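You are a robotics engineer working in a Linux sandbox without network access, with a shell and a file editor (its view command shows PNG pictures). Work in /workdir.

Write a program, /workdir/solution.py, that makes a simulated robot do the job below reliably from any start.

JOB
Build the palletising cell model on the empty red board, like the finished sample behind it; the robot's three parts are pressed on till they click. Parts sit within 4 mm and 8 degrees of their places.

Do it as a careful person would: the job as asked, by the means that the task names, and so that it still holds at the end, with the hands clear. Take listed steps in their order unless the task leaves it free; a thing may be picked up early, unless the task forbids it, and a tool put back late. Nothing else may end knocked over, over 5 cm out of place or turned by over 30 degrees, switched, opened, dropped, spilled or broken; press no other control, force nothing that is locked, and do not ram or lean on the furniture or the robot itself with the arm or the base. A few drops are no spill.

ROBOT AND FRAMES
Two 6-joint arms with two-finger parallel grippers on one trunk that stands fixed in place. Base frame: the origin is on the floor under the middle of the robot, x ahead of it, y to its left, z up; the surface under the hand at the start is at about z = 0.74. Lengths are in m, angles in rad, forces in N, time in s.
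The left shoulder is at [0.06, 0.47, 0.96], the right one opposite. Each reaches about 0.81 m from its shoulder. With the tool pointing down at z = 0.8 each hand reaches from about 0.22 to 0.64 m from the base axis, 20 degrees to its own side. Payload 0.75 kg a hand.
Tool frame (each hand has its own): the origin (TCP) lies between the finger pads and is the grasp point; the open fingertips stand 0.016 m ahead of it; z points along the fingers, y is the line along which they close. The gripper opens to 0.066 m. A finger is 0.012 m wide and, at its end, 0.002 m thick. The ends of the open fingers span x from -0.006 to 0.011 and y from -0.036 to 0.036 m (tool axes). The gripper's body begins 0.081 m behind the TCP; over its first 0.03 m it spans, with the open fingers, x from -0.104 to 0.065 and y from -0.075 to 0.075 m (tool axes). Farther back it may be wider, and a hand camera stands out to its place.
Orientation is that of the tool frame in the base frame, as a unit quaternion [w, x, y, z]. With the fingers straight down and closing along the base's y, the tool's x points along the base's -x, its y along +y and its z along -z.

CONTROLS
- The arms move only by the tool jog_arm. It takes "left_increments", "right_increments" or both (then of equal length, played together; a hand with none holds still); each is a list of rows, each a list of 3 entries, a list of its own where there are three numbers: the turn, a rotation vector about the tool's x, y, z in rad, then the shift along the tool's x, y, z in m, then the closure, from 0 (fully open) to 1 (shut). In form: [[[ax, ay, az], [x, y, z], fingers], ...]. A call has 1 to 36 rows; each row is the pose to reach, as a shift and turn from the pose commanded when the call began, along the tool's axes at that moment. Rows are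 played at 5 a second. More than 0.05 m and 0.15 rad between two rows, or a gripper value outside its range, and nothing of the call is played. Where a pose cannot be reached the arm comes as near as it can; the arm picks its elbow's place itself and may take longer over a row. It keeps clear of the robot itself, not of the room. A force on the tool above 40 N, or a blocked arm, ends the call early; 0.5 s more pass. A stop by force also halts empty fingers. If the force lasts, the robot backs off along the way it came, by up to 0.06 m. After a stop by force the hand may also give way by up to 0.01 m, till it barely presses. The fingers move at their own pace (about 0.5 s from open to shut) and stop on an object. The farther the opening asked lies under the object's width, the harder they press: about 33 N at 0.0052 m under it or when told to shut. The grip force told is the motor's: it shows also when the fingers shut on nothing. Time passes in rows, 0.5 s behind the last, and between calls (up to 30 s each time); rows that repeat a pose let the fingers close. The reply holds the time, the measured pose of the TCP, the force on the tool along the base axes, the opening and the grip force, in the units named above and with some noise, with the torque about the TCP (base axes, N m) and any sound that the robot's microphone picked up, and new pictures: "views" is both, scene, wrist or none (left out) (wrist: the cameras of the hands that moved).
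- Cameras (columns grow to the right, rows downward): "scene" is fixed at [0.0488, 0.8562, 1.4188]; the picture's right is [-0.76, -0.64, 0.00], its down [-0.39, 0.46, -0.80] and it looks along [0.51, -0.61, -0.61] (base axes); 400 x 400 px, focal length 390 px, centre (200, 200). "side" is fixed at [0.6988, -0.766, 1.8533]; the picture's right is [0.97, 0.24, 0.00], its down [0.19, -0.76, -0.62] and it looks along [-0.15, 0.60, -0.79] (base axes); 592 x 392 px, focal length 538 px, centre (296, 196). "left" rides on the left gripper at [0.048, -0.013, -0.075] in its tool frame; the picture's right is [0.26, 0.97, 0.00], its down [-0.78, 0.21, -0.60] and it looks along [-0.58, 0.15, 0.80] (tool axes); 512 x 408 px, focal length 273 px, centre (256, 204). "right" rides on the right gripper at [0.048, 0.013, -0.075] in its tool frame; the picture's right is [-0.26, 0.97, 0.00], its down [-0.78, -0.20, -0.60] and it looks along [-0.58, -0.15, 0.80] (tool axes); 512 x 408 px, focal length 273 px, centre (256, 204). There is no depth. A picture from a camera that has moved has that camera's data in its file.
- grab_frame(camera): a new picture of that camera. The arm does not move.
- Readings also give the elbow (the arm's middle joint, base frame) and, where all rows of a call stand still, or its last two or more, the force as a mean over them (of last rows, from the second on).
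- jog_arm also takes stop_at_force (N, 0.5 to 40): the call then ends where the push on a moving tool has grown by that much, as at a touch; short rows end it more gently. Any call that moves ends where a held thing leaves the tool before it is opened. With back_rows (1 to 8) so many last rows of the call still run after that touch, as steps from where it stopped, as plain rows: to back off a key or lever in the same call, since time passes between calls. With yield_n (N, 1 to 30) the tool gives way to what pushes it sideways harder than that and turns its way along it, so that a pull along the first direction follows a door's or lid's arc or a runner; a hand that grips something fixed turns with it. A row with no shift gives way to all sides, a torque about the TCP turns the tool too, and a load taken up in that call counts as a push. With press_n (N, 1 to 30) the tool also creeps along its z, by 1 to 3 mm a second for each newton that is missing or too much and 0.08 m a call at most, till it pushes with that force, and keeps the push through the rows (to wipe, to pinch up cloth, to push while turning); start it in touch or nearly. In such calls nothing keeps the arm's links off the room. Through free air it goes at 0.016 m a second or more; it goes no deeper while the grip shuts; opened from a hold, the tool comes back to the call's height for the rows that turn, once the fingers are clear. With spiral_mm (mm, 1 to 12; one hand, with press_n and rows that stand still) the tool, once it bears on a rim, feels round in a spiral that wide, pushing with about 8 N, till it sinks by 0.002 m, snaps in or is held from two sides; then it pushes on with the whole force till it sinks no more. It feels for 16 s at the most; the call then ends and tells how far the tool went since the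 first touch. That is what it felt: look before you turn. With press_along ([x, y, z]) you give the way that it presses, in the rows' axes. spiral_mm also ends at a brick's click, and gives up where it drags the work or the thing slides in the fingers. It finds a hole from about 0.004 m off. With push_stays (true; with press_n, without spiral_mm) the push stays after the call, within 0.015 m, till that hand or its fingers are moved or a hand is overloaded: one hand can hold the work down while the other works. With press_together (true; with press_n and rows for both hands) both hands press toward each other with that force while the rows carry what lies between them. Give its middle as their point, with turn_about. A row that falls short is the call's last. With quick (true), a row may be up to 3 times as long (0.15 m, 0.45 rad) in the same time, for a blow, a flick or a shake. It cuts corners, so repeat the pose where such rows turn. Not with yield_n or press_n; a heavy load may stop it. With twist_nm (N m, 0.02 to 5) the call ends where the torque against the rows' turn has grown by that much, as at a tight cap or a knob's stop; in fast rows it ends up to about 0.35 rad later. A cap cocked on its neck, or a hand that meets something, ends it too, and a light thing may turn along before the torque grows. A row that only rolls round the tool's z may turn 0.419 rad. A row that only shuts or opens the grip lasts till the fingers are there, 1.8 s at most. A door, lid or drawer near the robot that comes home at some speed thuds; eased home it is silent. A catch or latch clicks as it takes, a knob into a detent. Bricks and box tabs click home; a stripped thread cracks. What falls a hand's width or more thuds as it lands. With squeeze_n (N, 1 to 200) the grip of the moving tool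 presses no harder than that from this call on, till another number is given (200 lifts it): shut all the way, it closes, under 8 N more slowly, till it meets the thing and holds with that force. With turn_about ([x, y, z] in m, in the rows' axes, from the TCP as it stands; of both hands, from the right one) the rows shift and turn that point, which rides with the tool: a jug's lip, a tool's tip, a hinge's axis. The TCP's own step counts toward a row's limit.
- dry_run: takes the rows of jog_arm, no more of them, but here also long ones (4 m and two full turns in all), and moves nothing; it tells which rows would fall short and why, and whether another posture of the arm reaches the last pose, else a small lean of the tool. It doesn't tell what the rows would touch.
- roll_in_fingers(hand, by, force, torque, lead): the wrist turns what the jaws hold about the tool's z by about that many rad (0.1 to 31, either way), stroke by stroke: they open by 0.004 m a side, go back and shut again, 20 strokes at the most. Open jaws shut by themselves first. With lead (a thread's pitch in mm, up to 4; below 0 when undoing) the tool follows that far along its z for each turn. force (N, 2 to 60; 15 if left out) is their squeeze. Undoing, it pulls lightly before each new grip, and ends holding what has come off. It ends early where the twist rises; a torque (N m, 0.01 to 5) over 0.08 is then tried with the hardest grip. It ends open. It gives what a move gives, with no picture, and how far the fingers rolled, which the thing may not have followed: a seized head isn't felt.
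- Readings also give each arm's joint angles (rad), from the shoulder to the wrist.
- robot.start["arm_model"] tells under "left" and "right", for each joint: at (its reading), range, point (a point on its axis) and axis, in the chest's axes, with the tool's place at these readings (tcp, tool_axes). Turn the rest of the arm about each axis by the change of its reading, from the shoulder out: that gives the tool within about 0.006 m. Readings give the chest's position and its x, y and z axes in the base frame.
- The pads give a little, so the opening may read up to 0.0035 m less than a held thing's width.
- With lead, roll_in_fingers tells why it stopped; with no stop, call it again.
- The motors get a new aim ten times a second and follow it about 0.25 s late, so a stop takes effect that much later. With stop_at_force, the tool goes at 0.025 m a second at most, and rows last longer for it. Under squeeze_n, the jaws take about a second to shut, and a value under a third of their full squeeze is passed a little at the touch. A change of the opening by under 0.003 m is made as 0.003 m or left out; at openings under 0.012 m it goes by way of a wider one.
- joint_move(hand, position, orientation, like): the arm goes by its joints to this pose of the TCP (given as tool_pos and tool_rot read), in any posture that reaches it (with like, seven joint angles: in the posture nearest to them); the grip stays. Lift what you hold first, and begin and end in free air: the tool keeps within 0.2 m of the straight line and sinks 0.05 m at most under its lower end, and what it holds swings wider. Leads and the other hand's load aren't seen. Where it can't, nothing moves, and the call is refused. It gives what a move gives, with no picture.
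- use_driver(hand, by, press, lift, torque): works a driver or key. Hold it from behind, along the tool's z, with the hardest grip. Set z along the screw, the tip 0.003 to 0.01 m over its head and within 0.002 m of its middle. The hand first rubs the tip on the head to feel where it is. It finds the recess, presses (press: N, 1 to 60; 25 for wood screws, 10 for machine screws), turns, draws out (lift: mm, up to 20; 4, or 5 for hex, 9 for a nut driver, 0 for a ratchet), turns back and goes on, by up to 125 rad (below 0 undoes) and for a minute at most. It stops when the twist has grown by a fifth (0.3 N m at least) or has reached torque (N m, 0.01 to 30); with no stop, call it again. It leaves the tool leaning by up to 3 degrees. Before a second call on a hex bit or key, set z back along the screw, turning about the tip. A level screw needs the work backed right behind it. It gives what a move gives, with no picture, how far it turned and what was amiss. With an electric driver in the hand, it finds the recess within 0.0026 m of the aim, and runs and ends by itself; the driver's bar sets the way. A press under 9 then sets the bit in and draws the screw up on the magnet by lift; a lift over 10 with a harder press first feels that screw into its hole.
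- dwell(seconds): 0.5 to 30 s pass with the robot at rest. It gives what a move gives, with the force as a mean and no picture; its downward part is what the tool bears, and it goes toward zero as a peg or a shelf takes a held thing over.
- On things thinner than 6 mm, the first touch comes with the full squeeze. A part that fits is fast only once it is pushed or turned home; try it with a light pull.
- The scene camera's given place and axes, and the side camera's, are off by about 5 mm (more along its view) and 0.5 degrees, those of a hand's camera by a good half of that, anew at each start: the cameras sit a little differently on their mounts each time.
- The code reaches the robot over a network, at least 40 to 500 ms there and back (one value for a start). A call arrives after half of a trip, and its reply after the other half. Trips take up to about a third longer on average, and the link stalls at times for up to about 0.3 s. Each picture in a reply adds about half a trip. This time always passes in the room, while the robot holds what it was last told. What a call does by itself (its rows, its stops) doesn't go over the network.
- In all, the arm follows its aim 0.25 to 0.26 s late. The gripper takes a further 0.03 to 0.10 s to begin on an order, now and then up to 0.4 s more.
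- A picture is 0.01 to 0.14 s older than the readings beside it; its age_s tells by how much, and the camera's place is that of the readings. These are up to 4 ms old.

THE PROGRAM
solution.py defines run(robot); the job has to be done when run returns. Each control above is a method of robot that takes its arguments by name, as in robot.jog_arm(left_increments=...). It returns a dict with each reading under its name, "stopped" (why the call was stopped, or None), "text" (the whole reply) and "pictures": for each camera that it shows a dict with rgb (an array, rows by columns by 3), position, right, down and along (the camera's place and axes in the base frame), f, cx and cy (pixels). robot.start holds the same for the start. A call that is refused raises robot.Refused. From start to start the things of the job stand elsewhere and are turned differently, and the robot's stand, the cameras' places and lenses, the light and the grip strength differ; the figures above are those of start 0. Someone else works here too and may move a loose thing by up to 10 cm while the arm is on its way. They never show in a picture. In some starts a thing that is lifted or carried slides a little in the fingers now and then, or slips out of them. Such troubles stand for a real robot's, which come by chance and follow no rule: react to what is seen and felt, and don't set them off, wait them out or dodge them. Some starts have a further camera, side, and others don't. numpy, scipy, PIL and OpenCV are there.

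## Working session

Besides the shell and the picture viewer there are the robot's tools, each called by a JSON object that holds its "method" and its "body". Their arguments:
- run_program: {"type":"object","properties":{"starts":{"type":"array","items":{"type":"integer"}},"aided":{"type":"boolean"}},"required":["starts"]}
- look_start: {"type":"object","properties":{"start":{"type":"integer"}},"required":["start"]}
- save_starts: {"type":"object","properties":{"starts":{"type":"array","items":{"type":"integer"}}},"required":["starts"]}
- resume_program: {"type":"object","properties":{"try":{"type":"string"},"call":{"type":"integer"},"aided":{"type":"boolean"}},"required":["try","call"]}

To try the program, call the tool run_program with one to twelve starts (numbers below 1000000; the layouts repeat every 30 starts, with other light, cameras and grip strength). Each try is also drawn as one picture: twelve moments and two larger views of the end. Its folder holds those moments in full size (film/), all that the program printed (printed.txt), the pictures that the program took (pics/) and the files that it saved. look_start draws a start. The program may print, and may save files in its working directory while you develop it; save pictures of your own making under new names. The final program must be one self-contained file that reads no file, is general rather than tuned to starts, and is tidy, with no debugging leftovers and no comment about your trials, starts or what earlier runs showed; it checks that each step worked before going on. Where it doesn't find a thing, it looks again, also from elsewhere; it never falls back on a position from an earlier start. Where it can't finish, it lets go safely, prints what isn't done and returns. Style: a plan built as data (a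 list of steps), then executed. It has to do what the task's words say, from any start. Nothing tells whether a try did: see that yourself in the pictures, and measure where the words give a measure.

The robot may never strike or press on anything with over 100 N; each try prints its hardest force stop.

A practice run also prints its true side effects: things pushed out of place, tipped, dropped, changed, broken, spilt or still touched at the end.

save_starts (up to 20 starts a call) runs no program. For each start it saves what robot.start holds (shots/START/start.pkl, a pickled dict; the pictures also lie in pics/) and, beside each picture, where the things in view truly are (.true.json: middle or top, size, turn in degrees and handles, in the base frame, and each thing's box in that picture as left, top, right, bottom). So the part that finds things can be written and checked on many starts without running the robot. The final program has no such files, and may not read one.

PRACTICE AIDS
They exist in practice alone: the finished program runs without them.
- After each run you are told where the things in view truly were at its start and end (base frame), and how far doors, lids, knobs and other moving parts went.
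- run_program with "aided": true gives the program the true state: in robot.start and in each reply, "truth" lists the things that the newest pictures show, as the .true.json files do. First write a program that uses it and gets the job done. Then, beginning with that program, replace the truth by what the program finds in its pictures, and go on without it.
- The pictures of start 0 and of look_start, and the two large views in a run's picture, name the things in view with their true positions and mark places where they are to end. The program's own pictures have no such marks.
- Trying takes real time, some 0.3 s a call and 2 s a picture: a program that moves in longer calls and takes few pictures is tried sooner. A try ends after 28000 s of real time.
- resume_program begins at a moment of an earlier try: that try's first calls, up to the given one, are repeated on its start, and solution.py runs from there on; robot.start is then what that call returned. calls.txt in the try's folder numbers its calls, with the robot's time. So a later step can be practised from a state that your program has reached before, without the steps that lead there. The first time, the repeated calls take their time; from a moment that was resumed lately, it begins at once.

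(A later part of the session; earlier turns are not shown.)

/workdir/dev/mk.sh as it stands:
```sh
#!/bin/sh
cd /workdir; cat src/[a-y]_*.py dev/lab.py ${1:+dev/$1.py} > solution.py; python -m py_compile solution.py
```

```bash
cd /workdir && tail -3 runs/031_start120/calls.txt | cut -c1-400; ls runs/031_start120 | grep -v '^v' | head -30; cat runs/031_start120/printed.txt | tail -20
```

```text
1255 2936.8 s jog_arm
1256 2937.0 s grab_frame
1257 2944.1 s jog_arm
calls.txt
film
film.png
lay.pkl
log.txt
pics
printed.txt
s0024.pkl
s0026.pkl
s0830.pkl
s1008.pkl
s1067.pkl
s1193.pkl
s1210.pkl
s1225.pkl
s1256.pkl
solution.py
magazine wheel 1: the wheel does not lie as it seemed to
magazine wheel 3: it does not sit right any more
pallet wheel 2: the wheel does not lie in the fingers as it seemed to
magazine wheel 3: it does not sit right any more
pallet wheel 1: it does not sit right any more
forearm: it does not sit right any more
pallet wheel 1: stopped in row 8 (left hand): the force on the tool passed its limit at 40 N (the readings are from after the stop); the commanded pose is now the measured one
pallet wheel 1: stopped in row 6 (left hand): the force on the tool passed its limit at 42 N (the readings are from after the stop); the commanded pose is now the measured one
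pallet wheel 2: it does not sit right any more
upper arm: it does not sit right any more
pallet wheel 2: stopped in row 6 (right hand): the force on the tool passed its limit at 40 N (the readings are from after the stop); the commanded pose is now the measured one
pallet wheel 2: stopped in row 6 (left hand): the force on the tool passed its limit at 44 N (the readings are from after the stop); the commanded pose is now the measured one
pallet wheel 2: the wheel does not lie as it seemed to
Not done: upper arm, forearm
```

View /workdir/runs/031_start120/film.png

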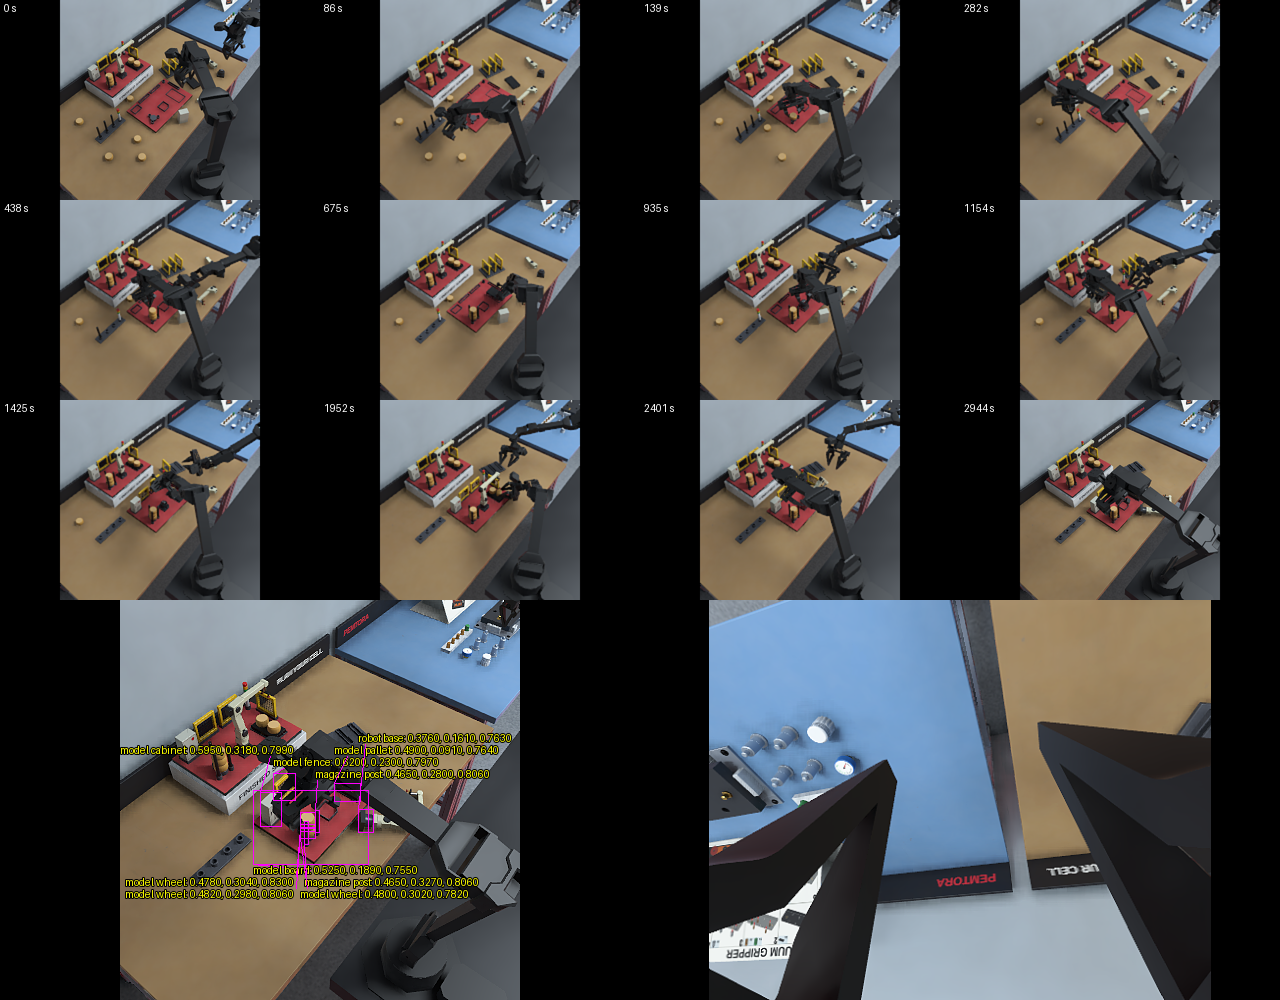

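```bash
sleep 240; cat /tmp/p1.txt /tmp/p2.txt
```

```text
30 mawh1 mawh2 mawh3 po3 po1 po2 pa pawh1 ba:T2.3 be ca fe1:P4.1 fe2:P9.7 fe3:4.5 upar:P3.5 pawh2:7.1 fo:P4.4 4+6s
120 mawh1 mawh2 mawh3 po3 po1 po2 pa pawh1 ba:T2.3 be ca fe1:P4.1 fe2:P9.7 fe3:4.5 upar:P3.5 pawh2:7.1 fo:P4.3 3+5s
32 mawh1 mawh2 mawh3 po1 po3 po2 pa pawh1 pawh2 ba fe2 be:P5.2 fe1:P5.7 ca fe3 upar:P3.6 !!forearm(picks [] fin 14) 3+4s
33 mawh1 mawh2 mawh3 po1 po3 po2 pa pawh1 pawh2 ba be:P5.3 ca fe1:P5.6 fe3 upar:P4.3 fe2:4.9 fo:P4.0 2+5s
35 mawh1 fe1:P8.7 mawh2 mawh3 po3 po1 po2 pa pawh1 pawh2:5.1 ba:T3.7 be:P5.0 ca:T4.4 fe2 fe3 upar:P3.8 fo:P5.5 3+5s
36 mawh1 mawh2 mawh3 po3 po1 po2 pa pawh1 pawh2 ba fe1:4.1 be:P5.2 fe2 fe3 upar:P4.1 fo:P5.0 ca:T7.8 3+6s
41 mawh1 mawh2 mawh3 po1 po3 po2 pa pawh1 pawh2 ba be ca:T2.7 fe1 fe2 fe3 upar:P3.4 fo:P5.5 2+4s
44 mawh1 mawh2 mawh3 po3 po1 po2 pa pawh1 fe1:P8.0 fe2:P8.9 ba:T2.9 be:P5.2 pawh2 ca fe3 upar:P3.7 fo:P4.4 2+4s
46 ca:3.4 mawh1 mawh2 mawh3 po2 po3 po1 pa pawh1 pawh2:3.1 ba be fe1 fe2 fe3 upar:P3.4 fo:P5.5 2+3s
52 mawh1 mawh2 mawh3 po2 po3 po1 pa:T2.6 pawh1 pawh2 ba:T2.4 be ca fe1 fe2 fe3:P4.4 upar:P3.7 fo:P7.1 3+4s
54 mawh1 mawh2 mawh3 po3 po1 po2 pa:P4.9 pawh1 pawh2 ba be ca fe1 fe2:P5.5 fe3:P5.8 upar:P4.3 fo:P5.7 3+5s
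59 mawh1 mawh2 mawh3 po3 po1 po2 pa pawh1 pawh2 be:5.1 ca fe1:P7.9 fe2:P8.2 fe3 ba:T3.3 upar:P4.0 fo:P4.2 2+5s
61 mawh1 mawh2 mawh3 po3 po1 po2 pa pawh1 pawh2 ba be:P5.7 ca fe1:P4.2 fe2 fe3 upar:P3.7 fo:P4.4 3+5s
64 mawh1 mawh2 mawh3 po3 po2 po1 pa pawh1 pawh2 ba be ca fe1:P4.2 fe2:P4.5 fe3:3.4 upar:P3.4 fo:P4.7 3+5s
67 mawh1 mawh2 mawh3 po1 po3 po2 pa pawh1:T2.1 pawh2:T2.1 ba be:P5.5 ca fe1:3.9 fe2 fe3 upar:T5.5 fo:P5.1 3+5s
68 mawh1 mawh2 mawh3 po3 po1 po2 pa pawh1 pawh2 ba be ca fe1:P5.1 fe2 fe3 upar:P4.2 fo:P5.4 3+4s
69 mawh1 mawh2 mawh3 po1 po3 po2 pa pawh1 pawh2 ba:T2.0 be ca fe1:P4.1 fe2:P4.4 fe3 upar:P3.4 fo:P4.5 3+5s
70 mawh1 mawh2 mawh3 po3 po1 po2 pa pawh1 pawh2 ba be fe2:P4.3 ca fe1:P4.1 fe3 upar:P3.5 fo:P4.9 3+4s
72 mawh1 mawh2 mawh3 po3 po1 po2 pa pawh1 pawh2 ba be:P5.5 ca fe1:4.0 fe2 fe3 upar:P3.9 fo:P4.7 3+5s
73 mawh1 mawh2 mawh3 po2 po1 po3 pa pawh1 ba be pawh2 ca:T3.6 fe1 fe2 fe3 upar:P4.5 fo:P8.9 2+5s
75 mawh1 mawh2 mawh3 po3 po1 po2 pa pawh1 pawh2 ba be:3.2 ca fe1:P4.2 fe2 fe3 upar:P3.5 fo:P4.6 5+6s
77 mawh1 mawh2 mawh3 po3 po1 po2 pa pawh1 pawh2 ba be ca:T3.0 fe1:P4.3 fe2 fe3 upar:P3.9 fo:P4.5 4+6s
78 mawh1 mawh2 mawh3 po3 po1 po2 pa pawh1 pawh2 ba:T2.0 be ca fe1:P4.1 fe2:P4.8 fe3 upar:P3.4 fo:P4.4 3+5s
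79 mawh1 mawh2 mawh3 po3 po1 po2 pa pawh1 pawh2 ba:T2.0 be fe2:P4.4 ca fe1:P4.1 fe3 upar:P3.5 fo:P4.5 3+5s
80 mawh1:T2.0 mawh2:T2.0 mawh3:T2.0 po3:P5.2 po2:P5.1 po1:3.9 pa:T3.9 pawh1 pawh2 ba be ca:T2.4 fe1 fe2 fe3:P4.7 upar:P12.1 fo:P7.6 3+10s
81 mawh1 mawh2 mawh3 po3 po1 po2 pa pawh1 pawh2 ba be ca:T3.0 fe1:P4.1 fe2 fe3 upar:P3.5 fo:P4.5 3+5s
83 mawh1 mawh2 mawh3 po3 po1 po2 pa pawh1 pawh2 ba:T2.5 be:P5.2 ca fe1:P4.5 fe2:P9.8 fe3 upar:P3.6 fo:P4.4 2+4s
85 mawh1 mawh2 mawh3 po3 po1 po2 pa pawh1 pawh2 ba be:P4.9 ca:T4.0 fe1:P4.9 fe2 fe3 upar:P4.0 !!forearm(picks [] fin 16) 3+5s
86 mawh1 mawh2 mawh3 po3 po1 po2 pa pawh1 pawh2 ba be ca:T3.2 fe1:P4.8 fe2 fe3 upar:P3.5 !!forearm(picks [] fin 19) 3+5s
87 mawh1 mawh2 mawh3 po2 po1 po3 pa pawh1 pawh2 ba:T2.5 be ca fe1 fe2 fe3 upar:P3.5 fo:P4.3 3+4s
88 mawh1 mawh2 mawh3 po3 po1 po2 pa pawh1 pawh2 ba be ca fe1:P4.6 fe2 fe3 upar:P6.6 fo:P4.6 3+5s
123 mawh1 mawh2 mawh3 po1 po3 po2 pa pawh1:T2.5 pawh2 ba be:P5.3 ca fe1:P5.7 fe3 upar:P4.2 fe2:5.0 fo:P4.0 3+6s
125 mawh1 fe1:P8.7 mawh2 mawh3 po1 po3 po2 pa pawh1 ba:T3.7 be:P4.9 pawh2 ca:T4.4 fe2 fe3 upar:P3.8 fo:P4.1 3+5s
126 mawh1 mawh2 mawh3 po3 po1 po2 pa pawh1 pawh2 ba fe1:3.8 be:P5.2 fe2 fe3 upar:P4.2 fo:P5.0 ca:T7.8 3+6s
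131 mawh1 mawh2 mawh3 po1 po3 po2 pa pawh1 pawh2 ba be ca:T2.7 fe1 fe2 fe3 upar:P3.4 fo:P5.3 2+4s
134 mawh1 mawh2 mawh3 po1 po3 po2 pa pawh1 fe1:P8.0 fe2:P8.9 ba:T2.9 be:P5.2 pawh2 ca fe3 upar:P3.7 fo:P4.5 2+4s
136 ca:3.4 mawh1 mawh2 mawh3 po2 po3 po1 pa pawh1 pawh2:3.9 ba be fe1 fe2 fe3 upar:P3.4 fo:P5.4 2+3s
139 mawh1 mawh2 mawh3 po3 po1 po2 pa pawh1 pawh2 ba:T2.0 be fe2:P4.4 ca fe1:P4.1 fe3 upar:P3.5 fo:P4.5 3+5s
141 mawh1 mawh2 mawh3 po3 po1 po2 pa pawh1 pawh2 ba:T4.0 be ca:T2.9 fe1:P4.1 fe2 fe3 upar:P3.4 fo:P4.5 3+5s
143 mawh1 mawh2 mawh3 po1 po3 po2 pa pawh1 pawh2 ba:T2.5 be:P5.2 ca fe1:P4.5 fe2:P9.8 fe3 upar:P3.6 fo:P4.5 3+5s
149 mawh1 mawh2 mawh3 po3 po1 po2 pa pawh1 pawh2 be:5.1 ca fe1:P7.9 fe2:P8.2 fe3 ba:T3.9 upar:P4.0 fo:P4.3 2+5s
```

```bash
cd /workdir && sh dev/mk.sh && cp -r src /tmp/src_032 && free -m | head -2
```

```text
               total        used        free      shared  buff/cache   available
Mem:            3984         404        3556          13         283        3579
```

{"method": "run_program", "body": {"starts": [150,164,173,156,147,151,159,160,162,165,167]}}

```text
start 150: the program ran to its end; ended at 1907 s after 830 calls; force stops 3, the hardest at 40 N; side effects: none; picture: runs/032_start150/film.png
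truly, at the start (base frame, m): model board middle [0.518, 0.193, 0.755], turned -92.0 degrees; magazine post middle [0.621, 0.57, 0.798], turned -90.0 degrees; model fence middle [0.653, -0.038, 0.789], turned -18.0 degrees; magazine post middle [0.621, 0.522, 0.798], turned -90.0 degrees; model fence middle [0.638, -0.086, 0.789], turned -18.0 degrees; magazine post middle [0.62, 0.474, 0.798], turned -90.0 degrees; model fence middle [0.622, -0.133, 0.789], turned -18.0 degrees; model beacon middle [0.62, 0.426, 0.798], turned -90.0 degrees; model pallet middle [0.465, -0.066, 0.748], turned -111.0 degrees; model cabinet middle [0.35, 0.21, 0.783], turned 55.0 degrees; model wheel middle [0.463, 0.459, 0.752], turned 120.0 degrees; model wheel middle [0.786, 0.57, 0.752], turned -126.0 degrees; model wheel middle [0.679, 0.277, 0.752], turned 33.0 degrees; model wheel middle [0.508, 0.62, 0.752], turned -105.0 degrees; model wheel middle [0.378, 0.523, 0.752], turned 44.0 degrees; robot base middle [0.36, -0.242, 0.763], turned 24.0 degrees
truly, at the end (base frame, m): model board middle [0.518, 0.193, 0.755], turned -92.0 degrees; magazine post middle [0.464, 0.333, 0.806], turned -46.0 degrees; model fence middle [0.535, 0.042, 0.797], turned -2.0 degrees; magazine post middle [0.504, 0.309, 0.806], turned -76.0 degrees; model fence middle [0.608, 0.132, 0.797], turned 88.0 degrees; magazine post middle [0.463, 0.286, 0.806], turned -3.0 degrees; model fence middle [0.612, 0.23, 0.797], turned 88.0 degrees; model beacon middle [0.604, 0.052, 0.806], turned -28.0 degrees; model pallet middle [0.48, 0.097, 0.764], turned -92.0 degrees; model cabinet middle [0.594, 0.319, 0.799], turned -92.0 degrees; model wheel middle [0.477, 0.309, 0.782], turned 99.0 degrees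; model wheel middle [0.455, 0.097, 0.784], turned -127.0 degrees; model wheel middle [0.505, 0.095, 0.784], turned 54.0 degrees; model wheel middle [0.477, 0.31, 0.806], turned -139.0 degrees; model wheel middle [0.476, 0.31, 0.83], turned 18.0 degrees; robot base middle [0.484, 0.206, 0.78], turned -92.0 degrees
pallet wheel 2: stopped (left hand): the force on the tool passed its limit at 40 N (the readings are from after the stop); the commanded pose is now the measured one
pallet wheel 2: stopped (left hand): the force on the tool passed its limit at 40 N (the readings are from after the stop); the commanded pose is now the measured one
pallet wheel 2: stopped (left hand): the force on the tool passed its limit at 40 N (the readings are from after the stop); the commanded pose is now the measured one
The model is built.

start 164: the program ran to its end; ended at 2040 s after 931 calls; force stops 0; side effects: none; picture: runs/032_start164/film.png
truly, at the start (base frame, m): model board middle [0.573, 0.085, 0.755], turned -91.0 degrees; magazine post middle [0.632, 0.471, 0.798], turned -92.0 degrees; model fence middle [0.689, -0.188, 0.789], turned -16.0 degrees; magazine post middle [0.63, 0.423, 0.798], turned -92.0 degrees; model fence middle [0.676, -0.236, 0.789], turned -16.0 degrees; magazine post middle [0.629, 0.375, 0.798], turned -92.0 degrees; model fence middle [0.662, -0.284, 0.789], turned -16.0 degrees; model beacon middle [0.627, 0.327, 0.798], turned -92.0 degrees; model pallet middle [0.527, -0.157, 0.748], turned -92.0 degrees; model cabinet middle [0.403, 0.326, 0.783], turned -52.0 degrees; model wheel middle [0.38, 0.446, 0.752], turned 118.0 degrees; model wheel middle [0.715, 0.318, 0.752], turned -175.0 degrees; model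 wheel middle [0.381, 0.253, 0.752], turned 92.0 degrees; model wheel middle [0.618, 0.595, 0.752], turned 98.0 degrees; model wheel middle [0.49, 0.552, 0.752], turned 170.0 degrees; robot base middle [0.502, -0.243, 0.763], turned 91.0 degrees
truly, at the end (base frame, m): model board middle [0.573, 0.085, 0.755], turned -91.0 degrees; magazine post middle [0.516, 0.177, 0.806], turned -61.0 degrees; model fence middle [0.669, 0.123, 0.797], turned -91.0 degrees; magazine post middle [0.516, 0.224, 0.806], turned -136.0 degrees; model fence middle [0.664, 0.025, 0.797], turned 89.0 degrees; magazine post middle [0.557, 0.2, 0.806], turned -92.0 degrees; model fence middle [0.593, -0.07, 0.797], turned -1.0 degrees; model beacon middle [0.661, -0.055, 0.806], turned -122.0 degrees; model pallet middle [0.536, -0.012, 0.764], turned -91.0 degrees; model cabinet middle [0.647, 0.212, 0.799], turned -91.0 degrees; model wheel middle [0.529, 0.201, 0.83], turned 130.0 degrees; model wheel middle [0.512, -0.013, 0.784], turned 166.0 degrees; model wheel middle [0.528, 0.2, 0.806], turned -177.0 degrees; model wheel middle [0.56, -0.013, 0.784], turned 0.0 degrees; model wheel middle [0.529, 0.2, 0.782], turned 129.0 degrees; robot base middle [0.538, 0.097, 0.78], turned -91.0 degrees
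The model is built.

start 173: the program ran to its end; ended at 2006 s after 898 calls; force stops 0; side effects: none; picture: runs/032_start173/film.png
truly, at the start (base frame, m): model board middle [0.519, 0.068, 0.755], turned -88.0 degrees; magazine post middle [0.611, 0.448, 0.798], turned -95.0 degrees; model fence middle [0.649, -0.184, 0.789], turned 0.0 degrees; magazine post middle [0.606, 0.4, 0.798], turned -95.0 degrees; model fence middle [0.649, -0.234, 0.789], turned 0.0 degrees; magazine post middle [0.602, 0.352, 0.798], turned -95.0 degrees; model fence middle [0.648, -0.284, 0.789], turned 0.0 degrees; model beacon middle [0.598, 0.304, 0.798], turned -95.0 degrees; model pallet middle [0.477, -0.2, 0.748], turned 95.0 degrees; model cabinet middle [0.356, 0.045, 0.783], turned -104.0 degrees; model wheel middle [0.425, 0.512, 0.752], turned -134.0 degrees; model wheel middle [0.734, 0.484, 0.752], turned -121.0 degrees; model wheel middle [0.347, 0.12, 0.752], turned -80.0 degrees; model wheel middle [0.503, 0.309, 0.752], turned -33.0 degrees; model wheel middle [0.498, 0.452, 0.752], turned 48.0 degrees; robot base middle [0.632, -0.399, 0.763], turned 178.0 degrees
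truly, at the end (base frame, m): model board middle [0.519, 0.068, 0.755], turned -88.0 degrees; magazine post middle [0.496, 0.182, 0.806], turned -176.0 degrees; model fence middle [0.609, 0.111, 0.797], turned 92.0 degrees; magazine post middle [0.457, 0.157, 0.806], turned -43.0 degrees; model fence middle [0.613, 0.013, 0.797], turned 92.0 degrees; magazine post middle [0.455, 0.204, 0.806], turned -120.0 degrees; model fence middle [0.546, -0.085, 0.797], turned 2.0 degrees; model beacon middle [0.614, -0.067, 0.806], turned -164.0 degrees; model pallet middle [0.487, -0.031, 0.764], turned 92.0 degrees; model cabinet middle [0.586, 0.198, 0.799], turned -88.0 degrees; model wheel middle [0.468, 0.181, 0.782], turned 170.0 degrees; model wheel middle [0.511, -0.03, 0.784], turned -170.0 degrees; model wheel middle [0.462, -0.032, 0.784], turned -28.0 degrees; model wheel middle [0.47, 0.182, 0.83], turned 78.0 degrees; model wheel middle [0.469, 0.181, 0.806], turned -23.0 degrees; robot base middle [0.483, 0.079, 0.78], turned -88.0 degrees
post 3: there is no free way for the arm
base: the base does not lie as it seemed to
The model is built.

start 156: the program ran to its end; ended at 1995 s after 889 calls; force stops 0; side effects: none; picture: runs/032_start156/film.png
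truly, at the start (base frame, m): model board middle [0.491, -0.022, 0.755], turned -93.0 degrees; magazine post middle [0.607, 0.333, 0.798], turned -123.0 degrees; model fence middle [0.613, -0.25, 0.789], turned 11.0 degrees; magazine post middle [0.581, 0.293, 0.798], turned -123.0 degrees; model fence middle [0.622, -0.299, 0.789], turned 11.0 degrees; magazine post middle [0.555, 0.253, 0.798], turned -123.0 degrees; model fence middle [0.632, -0.348, 0.789], turned 11.0 degrees; model beacon middle [0.529, 0.212, 0.798], turned -123.0 degrees; model pallet middle [0.437, -0.248, 0.748], turned -98.0 degrees; model cabinet middle [0.663, -0.096, 0.783], turned 164.0 degrees; model wheel middle [0.636, 0.403, 0.752], turned 88.0 degrees; model wheel middle [0.419, 0.382, 0.752], turned -86.0 degrees; model wheel middle [0.559, 0.409, 0.752], turned -120.0 degrees; model wheel middle [0.356, 0.238, 0.752], turned -120.0 degrees; model wheel middle [0.697, 0.324, 0.752], turned -153.0 degrees; robot base middle [0.436, -0.355, 0.763], turned 135.0 degrees
truly, at the end (base frame, m): model board middle [0.49, -0.022, 0.755], turned -93.0 degrees; magazine post middle [0.436, 0.072, 0.806], turned -78.0 degrees; model fence middle [0.584, 0.013, 0.797], turned 87.0 degrees; magazine post middle [0.478, 0.093, 0.806], turned -168.0 degrees; model fence middle [0.58, -0.085, 0.797], turned 87.0 degrees; magazine post middle [0.438, 0.118, 0.806], turned -37.0 degrees; model fence middle [0.505, -0.177, 0.797], turned -3.0 degrees; model beacon middle [0.574, -0.164, 0.806], turned 101.0 degrees; model pallet middle [0.451, -0.118, 0.764], turned -93.0 degrees; model cabinet middle [0.568, 0.102, 0.799], turned -93.0 degrees; model wheel middle [0.473, -0.12, 0.784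], turned 89.0 degrees; model wheel middle [0.45, 0.093, 0.782], turned -108.0 degrees; model wheel middle [0.45, 0.096, 0.83], turned -159.0 degrees; model wheel middle [0.449, 0.095, 0.806], turned -131.0 degrees; model wheel middle [0.426, -0.117, 0.784], turned -131.0 degrees; robot base middle [0.456, -0.009, 0.78], turned -93.0 degrees
The model is built.

start 147: the program ran to its end; ended at 1735 s after 815 calls; force stops 0; side effects: none; picture: runs/032_start147/film.png
truly, at the start (base frame, m): model board middle [0.441, 0.105, 0.755], turned -162.0 degrees; magazine post middle [0.565, 0.487, 0.798], turned -90.0 degrees; model fence middle [0.594, -0.17, 0.789], turned -1.0 degrees; magazine post middle [0.565, 0.439, 0.798], turned -90.0 degrees; model fence middle [0.594, -0.22, 0.789], turned -1.0 degrees; magazine post middle [0.565, 0.391, 0.798], turned -90.0 degrees; model fence middle [0.593, -0.27, 0.789], turned -1.0 degrees; model beacon middle [0.565, 0.343, 0.798], turned -90.0 degrees; model pallet middle [0.465, -0.213, 0.748], turned -12.0 degrees; model cabinet middle [0.465, 0.421, 0.783], turned -60.0 degrees; model wheel middle [0.314, 0.491, 0.752], turned 130.0 degrees; model wheel middle [0.647, 0.395, 0.752], turned -168.0 degrees; model wheel middle [0.36, 0.387, 0.752], turned -139.0 degrees; model wheel middle [0.492, 0.302, 0.752], turned -92.0 degrees; model wheel middle [0.382, 0.495, 0.752], turned -172.0 degrees; robot base middle [0.312, -0.343, 0.763], turned 86.0 degrees
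truly, at the end (base frame, m): model board middle [0.441, 0.105, 0.755], turned -162.0 degrees; magazine post middle [0.511, 0.189, 0.806], turned -103.0 degrees; model fence middle [0.508, 0.03, 0.797], turned 18.0 degrees; magazine post middle [0.556, 0.203, 0.806], turned -28.0 degrees; model fence middle [0.301, 0.038, 0.797], turned 107.0 degrees; magazine post middle [0.545, 0.157, 0.806], turned 17.0 degrees; model fence middle [0.414, 0.0, 0.797], turned 18.0 degrees; model beacon middle [0.338, -0.023, 0.806], turned -133.0 degrees; model pallet middle [0.337, 0.108, 0.764], turned 18.0 degrees; model cabinet middle [0.585, 0.075, 0.799], turned -162.0 degrees; model wheel middle [0.537, 0.183, 0.782], turned 8.0 degrees; model wheel middle [0.329, 0.131, 0.784], turned 40.0 degrees; model wheel middle [0.343, 0.085, 0.784], turned -91.0 degrees; model wheel middle [0.537, 0.183, 0.806], turned -98.0 degrees; model wheel middle [0.537, 0.183, 0.83], turned -2.0 degrees; robot base middle [0.442, 0.142, 0.78], turned -162.0 degrees
The model is built.

start 151: the program ran to its end; ended at 1872 s after 842 calls; force stops 0; side effects: none; picture: runs/032_start151/film.png
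truly, at the start (base frame, m): model board middle [0.469, 0.01, 0.755], turned -89.0 degrees; magazine post middle [0.583, 0.398, 0.798], turned -93.0 degrees; model fence middle [0.61, -0.227, 0.789], turned -23.0 degrees; magazine post middle [0.58, 0.35, 0.798], turned -93.0 degrees; model fence middle [0.591, -0.273, 0.789], turned -23.0 degrees; magazine post middle [0.577, 0.302, 0.798], turned -93.0 degrees; model fence middle [0.571, -0.318, 0.789], turned -23.0 degrees; model beacon middle [0.575, 0.254, 0.798], turned -93.0 degrees; model pallet middle [0.415, -0.288, 0.748], turned -100.0 degrees; model cabinet middle [0.438, 0.286, 0.783], turned 165.0 degrees; model wheel middle [0.487, 0.358, 0.752], turned 147.0 degrees; model wheel middle [0.337, 0.304, 0.752], turned -97.0 degrees; model wheel middle [0.712, 0.37, 0.752], turned 139.0 degrees; model wheel middle [0.302, 0.08, 0.752], turned 15.0 degrees; model wheel middle [0.368, 0.442, 0.752], turned 100.0 degrees; robot base middle [0.287, -0.253, 0.763], turned 136.0 degrees
truly, at the end (base frame, m): model board middle [0.469, 0.01, 0.755], turned -89.0 degrees; magazine post middle [0.409, 0.1, 0.806], turned -179.0 degrees; model fence middle [0.562, -0.046, 0.797], turned 91.0 degrees; magazine post middle [0.449, 0.124, 0.806], turned -43.0 degrees; model fence middle [0.561, 0.052, 0.797], turned 91.0 degrees; magazine post middle [0.408, 0.147, 0.806], turned -102.0 degrees; model fence middle [0.494, -0.143, 0.797], turned 1.0 degrees; model beacon middle [0.562, -0.126, 0.806], turned 151.0 degrees; model pallet middle [0.436, -0.089, 0.764], turned 91.0 degrees; model cabinet middle [0.539, 0.139, 0.799], turned -89.0 degrees; model wheel middle [0.46, -0.089, 0.784], turned -132.0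 degrees; model wheel middle [0.422, 0.124, 0.83], turned 13.0 degrees; model wheel middle [0.412, -0.088, 0.784], turned 154.0 degrees; model wheel middle [0.422, 0.124, 0.782], turned 24.0 degrees; model wheel middle [0.423, 0.124, 0.806], turned 70.0 degrees; robot base middle [0.434, 0.021, 0.78], turned -89.0 degrees
post 3: there is no free way for the arm
The model is built.

start 159: the program ran to its end; ended at 2044 s after 839 calls; force stops 0; side effects: none; picture: runs/032_start159/film.png
truly, at the start (base frame, m): model board middle [0.472, 0.155, 0.755], turned -89.0 degrees; magazine post middle [0.58, 0.511, 0.798], turned -68.0 degrees; model fence middle [0.602, -0.087, 0.789], turned 4.0 degrees; magazine post middle [0.597, 0.467, 0.798], turned -68.0 degrees; model fence middle [0.605, -0.137, 0.789], turned 4.0 degrees; magazine post middle [0.615, 0.422, 0.798], turned -68.0 degrees; model fence middle [0.608, -0.187, 0.789], turned 4.0 degrees; model beacon middle [0.632, 0.377, 0.798], turned -68.0 degrees; model pallet middle [0.47, -0.101, 0.748], turned -71.0 degrees; model cabinet middle [0.389, 0.653, 0.783], turned 124.0 degrees; model wheel middle [0.391, 0.436, 0.752], turned 169.0 degrees; model wheel middle [0.513, 0.64, 0.752], turned -92.0 degrees; model wheel middle [0.308, 0.407, 0.752], turned -9.0 degrees; model wheel middle [0.478, 0.41, 0.752], turned -135.0 degrees; model wheel middle [0.419, 0.507, 0.752], turned -33.0 degrees; robot base middle [0.501, -0.192, 0.763], turned 83.0 degrees
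truly, at the end (base frame, m): model board middle [0.472, 0.155, 0.755], turned -89.0 degrees; magazine post middle [0.411, 0.246, 0.806], turned -29.0 degrees; model fence middle [0.563, 0.198, 0.797], turned 91.0 degrees; magazine post middle [0.41, 0.293, 0.806], turned -120.0 degrees; model fence middle [0.565, 0.099, 0.797], turned 91.0 degrees; magazine post middle [0.452, 0.27, 0.806], turned 61.0 degrees; model fence middle [0.497, 0.002, 0.797], turned 1.0 degrees; model beacon middle [0.565, 0.019, 0.806], turned -164.0 degrees; model pallet middle [0.439, 0.057, 0.764], turned -89.0 degrees; model cabinet middle [0.541, 0.285, 0.799], turned -89.0 degrees; model wheel middle [0.424, 0.271, 0.806], turned 139.0 degrees; model wheel middle [0.424, 0.269, 0.83], turned -137.0 degrees; model wheel middle [0.463, 0.057, 0.784], turned 71.0 degrees; model wheel middle [0.416, 0.057, 0.784], turned -157.0 degrees; model wheel middle [0.425, 0.27, 0.782], turned -62.0 degrees; robot base middle [0.437, 0.167, 0.78], turned -89.0 degrees
fence 2: that is out of the arm's reach
The model is built.

start 160: the program ran to its end; ended at 2126 s after 888 calls; force stops 0; side effects: none; picture: runs/032_start160/film.png
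truly, at the start (base frame, m): model board middle [0.49, 0.112, 0.755], turned -88.0 degrees; magazine post middle [0.572, 0.51, 0.798], turned -99.0 degrees; model fence middle [0.674, -0.148, 0.789], turned -15.0 degrees; magazine post middle [0.565, 0.463, 0.798], turned -99.0 degrees; model fence middle [0.661, -0.196, 0.789], turned -15.0 degrees; magazine post middle [0.557, 0.415, 0.798], turned -99.0 degrees; model fence middle [0.649, -0.245, 0.789], turned -15.0 degrees; model beacon middle [0.549, 0.368, 0.798], turned -99.0 degrees; model pallet middle [0.451, -0.146, 0.748], turned -115.0 degrees; model cabinet middle [0.437, 0.403, 0.783], turned -102.0 degrees; model wheel middle [0.321, 0.303, 0.752], turned 69.0 degrees; model wheel middle [0.338, 0.436, 0.752], turned 82.0 degrees; model wheel middle [0.666, 0.27, 0.752], turned 153.0 degrees; model wheel middle [0.326, 0.199, 0.752], turned -36.0 degrees; model wheel middle [0.658, 0.396, 0.752], turned 13.0 degrees; robot base middle [0.452, -0.263, 0.763], turned 113.0 degrees
truly, at the end (base frame, m): model board middle [0.49, 0.112, 0.755], turned -88.0 degrees; magazine post middle [0.469, 0.226, 0.806], turned -100.0 degrees; model fence middle [0.516, -0.041, 0.797], turned 2.0 degrees; magazine post middle [0.427, 0.248, 0.806], turned -119.0 degrees; model fence middle [0.58, 0.154, 0.797], turned 92.0 degrees; magazine post middle [0.429, 0.202, 0.806], turned 147.0 degrees; model fence middle [0.584, 0.057, 0.797], turned 91.0 degrees; model beacon middle [0.583, -0.024, 0.806], turned -28.0 degrees; model pallet middle [0.457, 0.013, 0.764], turned 92.0 degrees; model cabinet middle [0.559, 0.242, 0.799], turned -89.0 degrees; model wheel middle [0.442, 0.226, 0.806], turned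 53.0 degrees; model wheel middle [0.442, 0.228, 0.83], turned -90.0 degrees; model wheel middle [0.482, 0.013, 0.784], turned 138.0 degrees; model wheel middle [0.442, 0.225, 0.782], turned -36.0 degrees; model wheel middle [0.433, 0.012, 0.784], turned 27.0 degrees; robot base middle [0.454, 0.123, 0.78], turned -89.0 degrees
The model is built.

start 162: the program ran to its end; ended at 1795 s after 836 calls; force stops 0; side effects: none; picture: runs/032_start162/film.png
truly, at the start (base frame, m): model board middle [0.438, -0.015, 0.755], turned -85.0 degrees; magazine post middle [0.574, 0.35, 0.798], turned -88.0 degrees; model fence middle [0.584, -0.245, 0.789], turned 9.0 degrees; magazine post middle [0.575, 0.302, 0.798], turned -88.0 degrees; model fence middle [0.592, -0.295, 0.789], turned 9.0 degrees; magazine post middle [0.576, 0.254, 0.798], turned -88.0 degrees; model fence middle [0.6, -0.344, 0.789], turned 9.0 degrees; model beacon middle [0.578, 0.206, 0.798], turned -88.0 degrees; model pallet middle [0.441, -0.257, 0.748], turned -99.0 degrees; model cabinet middle [0.3, 0.217, 0.783], turned 112.0 degrees; model wheel middle [0.68, 0.303, 0.752], turned -72.0 degrees; model wheel middle [0.367, 0.31, 0.752], turned -135.0 degrees; model wheel middle [0.576, 0.465, 0.752], turned -28.0 degrees; model wheel middle [0.44, 0.215, 0.752], turned -108.0 degrees; model wheel middle [0.453, 0.431, 0.752], turned 10.0 degrees; robot base middle [0.401, -0.341, 0.763], turned -37.0 degrees
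truly, at the end (base frame, m): model board middle [0.438, -0.015, 0.755], turned -85.0 degrees; magazine post middle [0.373, 0.071, 0.806], turned -134.0 degrees; model fence middle [0.527, 0.032, 0.797], turned 95.0 degrees; magazine post middle [0.411, 0.098, 0.806], turned -131.0 degrees; model fence middle [0.535, -0.065, 0.797], turned 95.0 degrees; magazine post middle [0.369, 0.118, 0.806], turned -131.0 degrees; model fence middle [0.473, -0.167, 0.797], turned 5.0 degrees; model beacon middle [0.54, -0.145, 0.806], turned -118.0 degrees; model pallet middle [0.412, -0.116, 0.764], turned 95.0 degrees; model cabinet middle [0.5, 0.118, 0.799], turned -85.0 degrees; model wheel middle [0.386, -0.117, 0.784], turned -47.0 degrees; model wheel middle [0.384, 0.096, 0.83], turned 174.0 degrees; model wheel middle [0.384, 0.094, 0.782], turned -64.0 degrees; model wheel middle [0.435, -0.113, 0.784], turned -85.0 degrees; model wheel middle [0.384, 0.094, 0.806], turned -28.0 degrees; robot base middle [0.403, -0.006, 0.78], turned -85.0 degrees
magazine wheel 3: the wheel does not lie as it seemed to
The model is built.

start 165: the program ran to its end; ended at 1681 s after 789 calls; force stops 0; side effects: none; picture: runs/032_start165/film.png
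truly, at the start (base frame, m): model board middle [0.456, 0.029, 0.755], turned -90.0 degrees; magazine post middle [0.541, 0.427, 0.798], turned -88.0 degrees; model fence middle [0.656, -0.237, 0.789], turned -8.0 degrees; magazine post middle [0.543, 0.379, 0.798], turned -88.0 degrees; model fence middle [0.649, -0.286, 0.789], turned -8.0 degrees; magazine post middle [0.545, 0.331, 0.798], turned -88.0 degrees; model fence middle [0.642, -0.336, 0.789], turned -8.0 degrees; model beacon middle [0.547, 0.283, 0.798], turned -88.0 degrees; model pallet middle [0.495, -0.26, 0.748], turned -91.0 degrees; model cabinet middle [0.447, 0.473, 0.783], turned -105.0 degrees; model wheel middle [0.424, 0.314, 0.752], turned -70.0 degrees; model wheel middle [0.359, 0.439, 0.752], turned 75.0 degrees; model wheel middle [0.621, 0.144, 0.752], turned 152.0 degrees; model wheel middle [0.304, 0.295, 0.752], turned 113.0 degrees; model wheel middle [0.611, 0.38, 0.752], turned -81.0 degrees; robot base middle [0.547, -0.461, 0.763], turned 46.0 degrees
truly, at the end (base frame, m): model board middle [0.456, 0.029, 0.755], turned -90.0 degrees; magazine post middle [0.398, 0.168, 0.806], turned -123.0 degrees; model fence middle [0.548, 0.069, 0.797], turned 90.0 degrees; magazine post middle [0.438, 0.144, 0.806], turned -91.0 degrees; model fence middle [0.547, -0.029, 0.797], turned 90.0 degrees; magazine post middle [0.397, 0.121, 0.806], turned 180.0 degrees; model fence middle [0.477, -0.125, 0.797], turned 0.0 degrees; model beacon middle [0.545, -0.109, 0.806], turned -12.0 degrees; model pallet middle [0.421, -0.068, 0.764], turned 90.0 degrees; model cabinet middle [0.528, 0.157, 0.799], turned -90.0 degrees; model wheel middle [0.411, 0.144, 0.782], turned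 -64.0 degrees; model wheel middle [0.412, 0.145, 0.83], turned 153.0 degrees; model wheel middle [0.397, -0.069, 0.784], turned 128.0 degrees; model wheel middle [0.41, 0.145, 0.806], turned 102.0 degrees; model wheel middle [0.444, -0.069, 0.784], turned -73.0 degrees; robot base middle [0.421, 0.041, 0.78], turned -90.0 degrees
The model is built.

start 167: the program ran to its end; ended at 1833 s after 838 calls; force stops 0; side effects: none; picture: runs/032_start167/film.png
truly, at the start (base frame, m): model board middle [0.453, 0.04, 0.755], turned -90.0 degrees; magazine post middle [0.691, 0.42, 0.798], turned -114.0 degrees; model fence middle [0.537, -0.184, 0.789], turned -4.0 degrees; magazine post middle [0.672, 0.376, 0.798], turned -114.0 degrees; model fence middle [0.534, -0.234, 0.789], turned -4.0 degrees; magazine post middle [0.653, 0.332, 0.798], turned -114.0 degrees; model fence middle [0.53, -0.283, 0.789], turned -4.0 degrees; model beacon middle [0.633, 0.288, 0.798], turned -114.0 degrees; model pallet middle [0.406, -0.241, 0.748], turned 90.0 degrees; model cabinet middle [0.606, 0.126, 0.783], turned -83.0 degrees; model wheel middle [0.287, 0.244, 0.752], turned 177.0 degrees; model wheel middle [0.531, 0.295, 0.752], turned 40.0 degrees; model wheel middle [0.282, 0.106, 0.752], turned 127.0 degrees; model wheel middle [0.294, 0.377, 0.752], turned 76.0 degrees; model wheel middle [0.428, 0.494, 0.752], turned -87.0 degrees; robot base middle [0.432, -0.425, 0.763], turned -62.0 degrees
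truly, at the end (base frame, m): model board middle [0.453, 0.04, 0.755], turned -90.0 degrees; magazine post middle [0.395, 0.178, 0.806], turned 59.0 degrees; model fence middle [0.545, 0.08, 0.797], turned 90.0 degrees; magazine post middle [0.435, 0.155, 0.806], turned 121.0 degrees; model fence middle [0.545, -0.018, 0.797], turned 90.0 degrees; magazine post middle [0.394, 0.131, 0.806], turned 27.0 degrees; model fence middle [0.474, -0.114, 0.797], turned 0.0 degrees; model beacon middle [0.542, -0.098, 0.806], turned -91.0 degrees; model pallet middle [0.418, -0.058, 0.764], turned 90.0 degrees; model cabinet middle [0.525, 0.168, 0.799], turned -90.0 degrees; model wheel middle [0.393, -0.058, 0.784], turned -34.0 degrees; model wheel middle [0.407, 0.157, 0.83], turned 34.0 degrees; model wheel middle [0.407, 0.156, 0.806], turned 140.0 degrees; model wheel middle [0.442, -0.058, 0.784], turned -134.0 degrees; model wheel middle [0.408, 0.155, 0.782], turned -140.0 degrees; robot base middle [0.418, 0.052, 0.78], turned -90.0 degrees
The model is built.
```

```bash
cd /workdir && cp -r src dev/src_032 && grep -n -B14 -A6 "TEXT" runs/032_start150/log.txt | grep -v " v[0-9]* [lr] " | cut -c1-220 | grep -v snap | tail -70
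```

```text
360-[362 797s c94 w683]  way v90 cabinet edge [-176.9] col [-106.9]
362-[362 797s c94 w684]  way v90 base edge [-16.8  -4.6  -6.2] col [ -9.6 -22.4 -22.9]
364-[369 811s c94 w697]  lower base sunk 6.9/10 doubt 0.48 from [ 0.2 -0.7 14.2] to [ 0.4 -0.3  3.1] turn [-0.1 -0.  -0.1] tilt 10
365-[369 811s c94 w697]  > press base@[470.8 209.8 782.6]
366-[370 813s c94 w699]   push [ 0.  0. -8.] read [ 3.8 -2.7  4.3] moved [ 0.  -0.   0.  -0.1  0.2  0.1]
367-[371 814s c94 w700]   push [  0.9  -0.7 -16. ] read [ 7.5 -5.1 11.9] moved [-0.  -0.   0.   0.   0.1 -0.1]
368-[372 816s c94 w702]   push [  3.9  -2.7 -22. ] read [ 5.5 -2.5 18.7] moved [-0.  -0.1  0.1  0.2 -0.2 -0.1]
369-[373 818s c94 w704]   push [  6.5  -4.1 -27. ] read [ 3.8 -2.3 22.8] moved [-0.1 -0.2  0.   0.1  0.1 -0.1]
370-[374 819s c94 w705]   push [  8.5  -5.3 -31. ] read [ 1.1 -0.4 26.5] moved [-0.1 -0.1  0.   0.1 -0.  -0. ]
371-[375 820s c94 w707]   push [  9.9  -6.1 -35. ] read [-14.6   8.7  27.7] moved [ 0.  -0.1 -0.   0.   0.1  0.1]
373-[376 822s c94 w709]   push [  7.5  -4.7 -42. ] read [-4.9  3.6 34.3] moved [ 0.1  0.1  0.  -0.3  0.5 -0.8]
374-[376 822s c94 w709]  < press True
375-[376 822s c94 w709]  > ease base@[471.  210.6 781.6]
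376-[381 831s c94 w714]  MISS l [ 1.6 -0.4  2.9] of [-0.  0. 30.] F [10.  -6.2  0.8] lag [-0.3 -4.3  0.4  0.3  3.2 -2.4]
377-[382 833s c94 w715] > next_pick
378-[382 833s c95 w716] < next_pick ('beacon', 'beacon@[607.2 430.3 798.1]', np.float64(1.2), 'Put')
--
599-[673 1528s c156 w1307]  way v146 base edge [ -3.6  -7.3 -21.3] col [ -30.5 -146.3 -133. ]
604-[677 1542s c158 w1318]  way v147 base edge [-5.9 -9.1 -2.2] col [-18.4 -24.2 -21.3]
607-[684 1557s c158 w1332]  lower upper arm sunk 10.0/12 doubt 0.59 from [ 0.1  0.1 16. ] to [0.8 0.  2. ] turn [ 0. -0.  0.] tilt 0
608-[684 1557s c158 w1332]  > press upper arm@[471.3 211.4 850.3]
609-[685 1559s c158 w1334]   push [ 0.  0. -8.] read [ 4.2 -3.2  6.9] moved [-0.  -0.1 -0.   0.1  0.   0. ]
610-[686 1560s c158 w1336]   push [  1.1  -0.8 -16. ] read [ 9.9 -5.9 15.5] moved [-0.  -0.1  0.  -0.1  0.2 -0.1]
611-[687 1562s c158 w1338]   push [  4.8  -3.1 -22. ] read [ 5.6 -2.7 20.6] moved [ 0.  -0.1 -0.   0.1 -0.  -0.1]
612-[688 1563s c158 w1341]   push [  7.7  -4.7 -27. ] read [-5.4  3.9 21. ] moved [-0.  -0.1 -0.1  0.1 -0.2  0.1]
614-[689 1564s c158 w1343]   push [  7.3  -4.2 -31. ] read [-6.8  3.7 20.8] moved [ 0.  -0.   0.   0.1  0.4 -1.2]
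615-[689 1564s c158 w1343]  < press True
616-[689 1564s c158 w1343]  > ease upper arm@[471.7 211.8 849. ]
617-[695 1576s c158 w1351] > next_pick
618-[695 1576s c158 w1351] < next_pick ('pallet wheel 2', 'wheel@[775.3 574.5 752.3]', np.float64(9.3), 'Put')
619-[695 1576s c158 w1351] > audit
620-[695 1576s c158 w1351] < audit True
621-[695 1576s c158 w1351] > pick wheel@[775.3 574.5 752.3] left pad[-8.4  2.2 18. ] z[ 0.8 -0.2 -0.5] w41 c6.9
624-[706 1601s c159 w1363]  take width 39.2 pad off [ 0.3  1.3 -0.3] tilt 60
626-[709 1606s c159 w1368] > put wheel@[774.1 573.  785.4]
627-[711 1618s c160 w1376]  > move_joints
628:[712 1620s c160 w1378]   TEXT joint_move ['stopped (left hand): the force on the tool passed its limit at 40 N (the readings are from after the stop); the commanded pose is now the measured one']
629-[712 1620s c160 w1378]  ! move_joints Trouble('stopped (left hand): the force on the tool passed its limit at 40 N (the readings are from after the stop); the commanded pose is now the measured one')
630-[712 1620s c160 w1378] ! put Trouble('stopped (left hand): the force on the tool passed its limit at 40 N (the readings are from after the stop); the commanded pose is now the measured one')
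631-[712 1620s c160 w1378] > recover
632-[712 1620s c160 w1378] > put wheel@[778.  626.6 818.3]
633-[712 1620s c160 w1378]  > move_joints
634:[713 1622s c160 w1380]   TEXT joint_move ['stopped (left hand): the force on the tool passed its limit at 40 N (the readings are from after the stop); the commanded pose is now the measured one']
635-[713 1622s c160 w1380]  ! move_joints Trouble('stopped (left hand): the force on the tool passed its limit at 40 N (the readings are from after the stop); the commanded pose is now the measured one')
636-[713 1622s c160 w1380] ! put Trouble('stopped (left hand): the force on the tool passed its limit at 40 N (the readings are from after the stop); the commanded pose is now the measured one')
637-[713 1622s c160 w1380] > recover
638-[713 1622s c160 w1380] > put wheel@[783.2 566.4 826.3]
639-[713 1622s c161 w1381]  > move_joints
640:[714 1624s c161 w1382]   TEXT joint_move ['stopped (left hand): the force on the tool passed its limit at 40 N (the readings are from after the stop); the commanded pose is now the measured one']
641-[714 1624s c161 w1382]  ! move_joints Trouble('stopped (left hand): the force on the tool passed its limit at 40 N (the readings are from after the stop); the commanded pose is now the measured one')
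642-[714 1624s c161 w1382] ! put Trouble('stopped (left hand): the force on the tool passed its limit at 40 N (the readings are from after the stop); the commanded pose is now the measured one')
643-[714 1624s c161 w1382] > recover
644-[714 1624s c161 w1382] > put wheel@[781.  519.8 843.2]
645-[714 1624s c161 w1383]  > move_joints
--
707-[801 1824s c177 w1555]  lower forearm sunk 9.6/12 doubt 0.47 from [ 0.1 -0.5 16.9] to [ 0.2 -0.8  2.4] turn [-0.1 -0.1 -0. ] tilt 20
708-[801 1824s c177 w1555]  > press forearm@[470.8 168.5 922.5]
709-[802 1826s c177 w1558]   push [ 0.  0. -8.] read [ 2.7 -1.4  7.5] moved [ 0.   0.   0.  -0.1  0.1  0. ]
711-[803 1827s c177 w1561]   push [  0.7  -0.3 -16. ] read [ 3.4 -1.9 14.9] moved [ 0.1 -0.1 -0.  -0.4  0.5 -1. ]
712-[803 1827s c177 w1561]  < press True
713-[803 1827s c177 w1561]  > ease forearm@[470.3 169.1 921.4]
714-[809 1838s c177 w1568] > next_pick
715-[809 1838s c177 w1568] > audit
```

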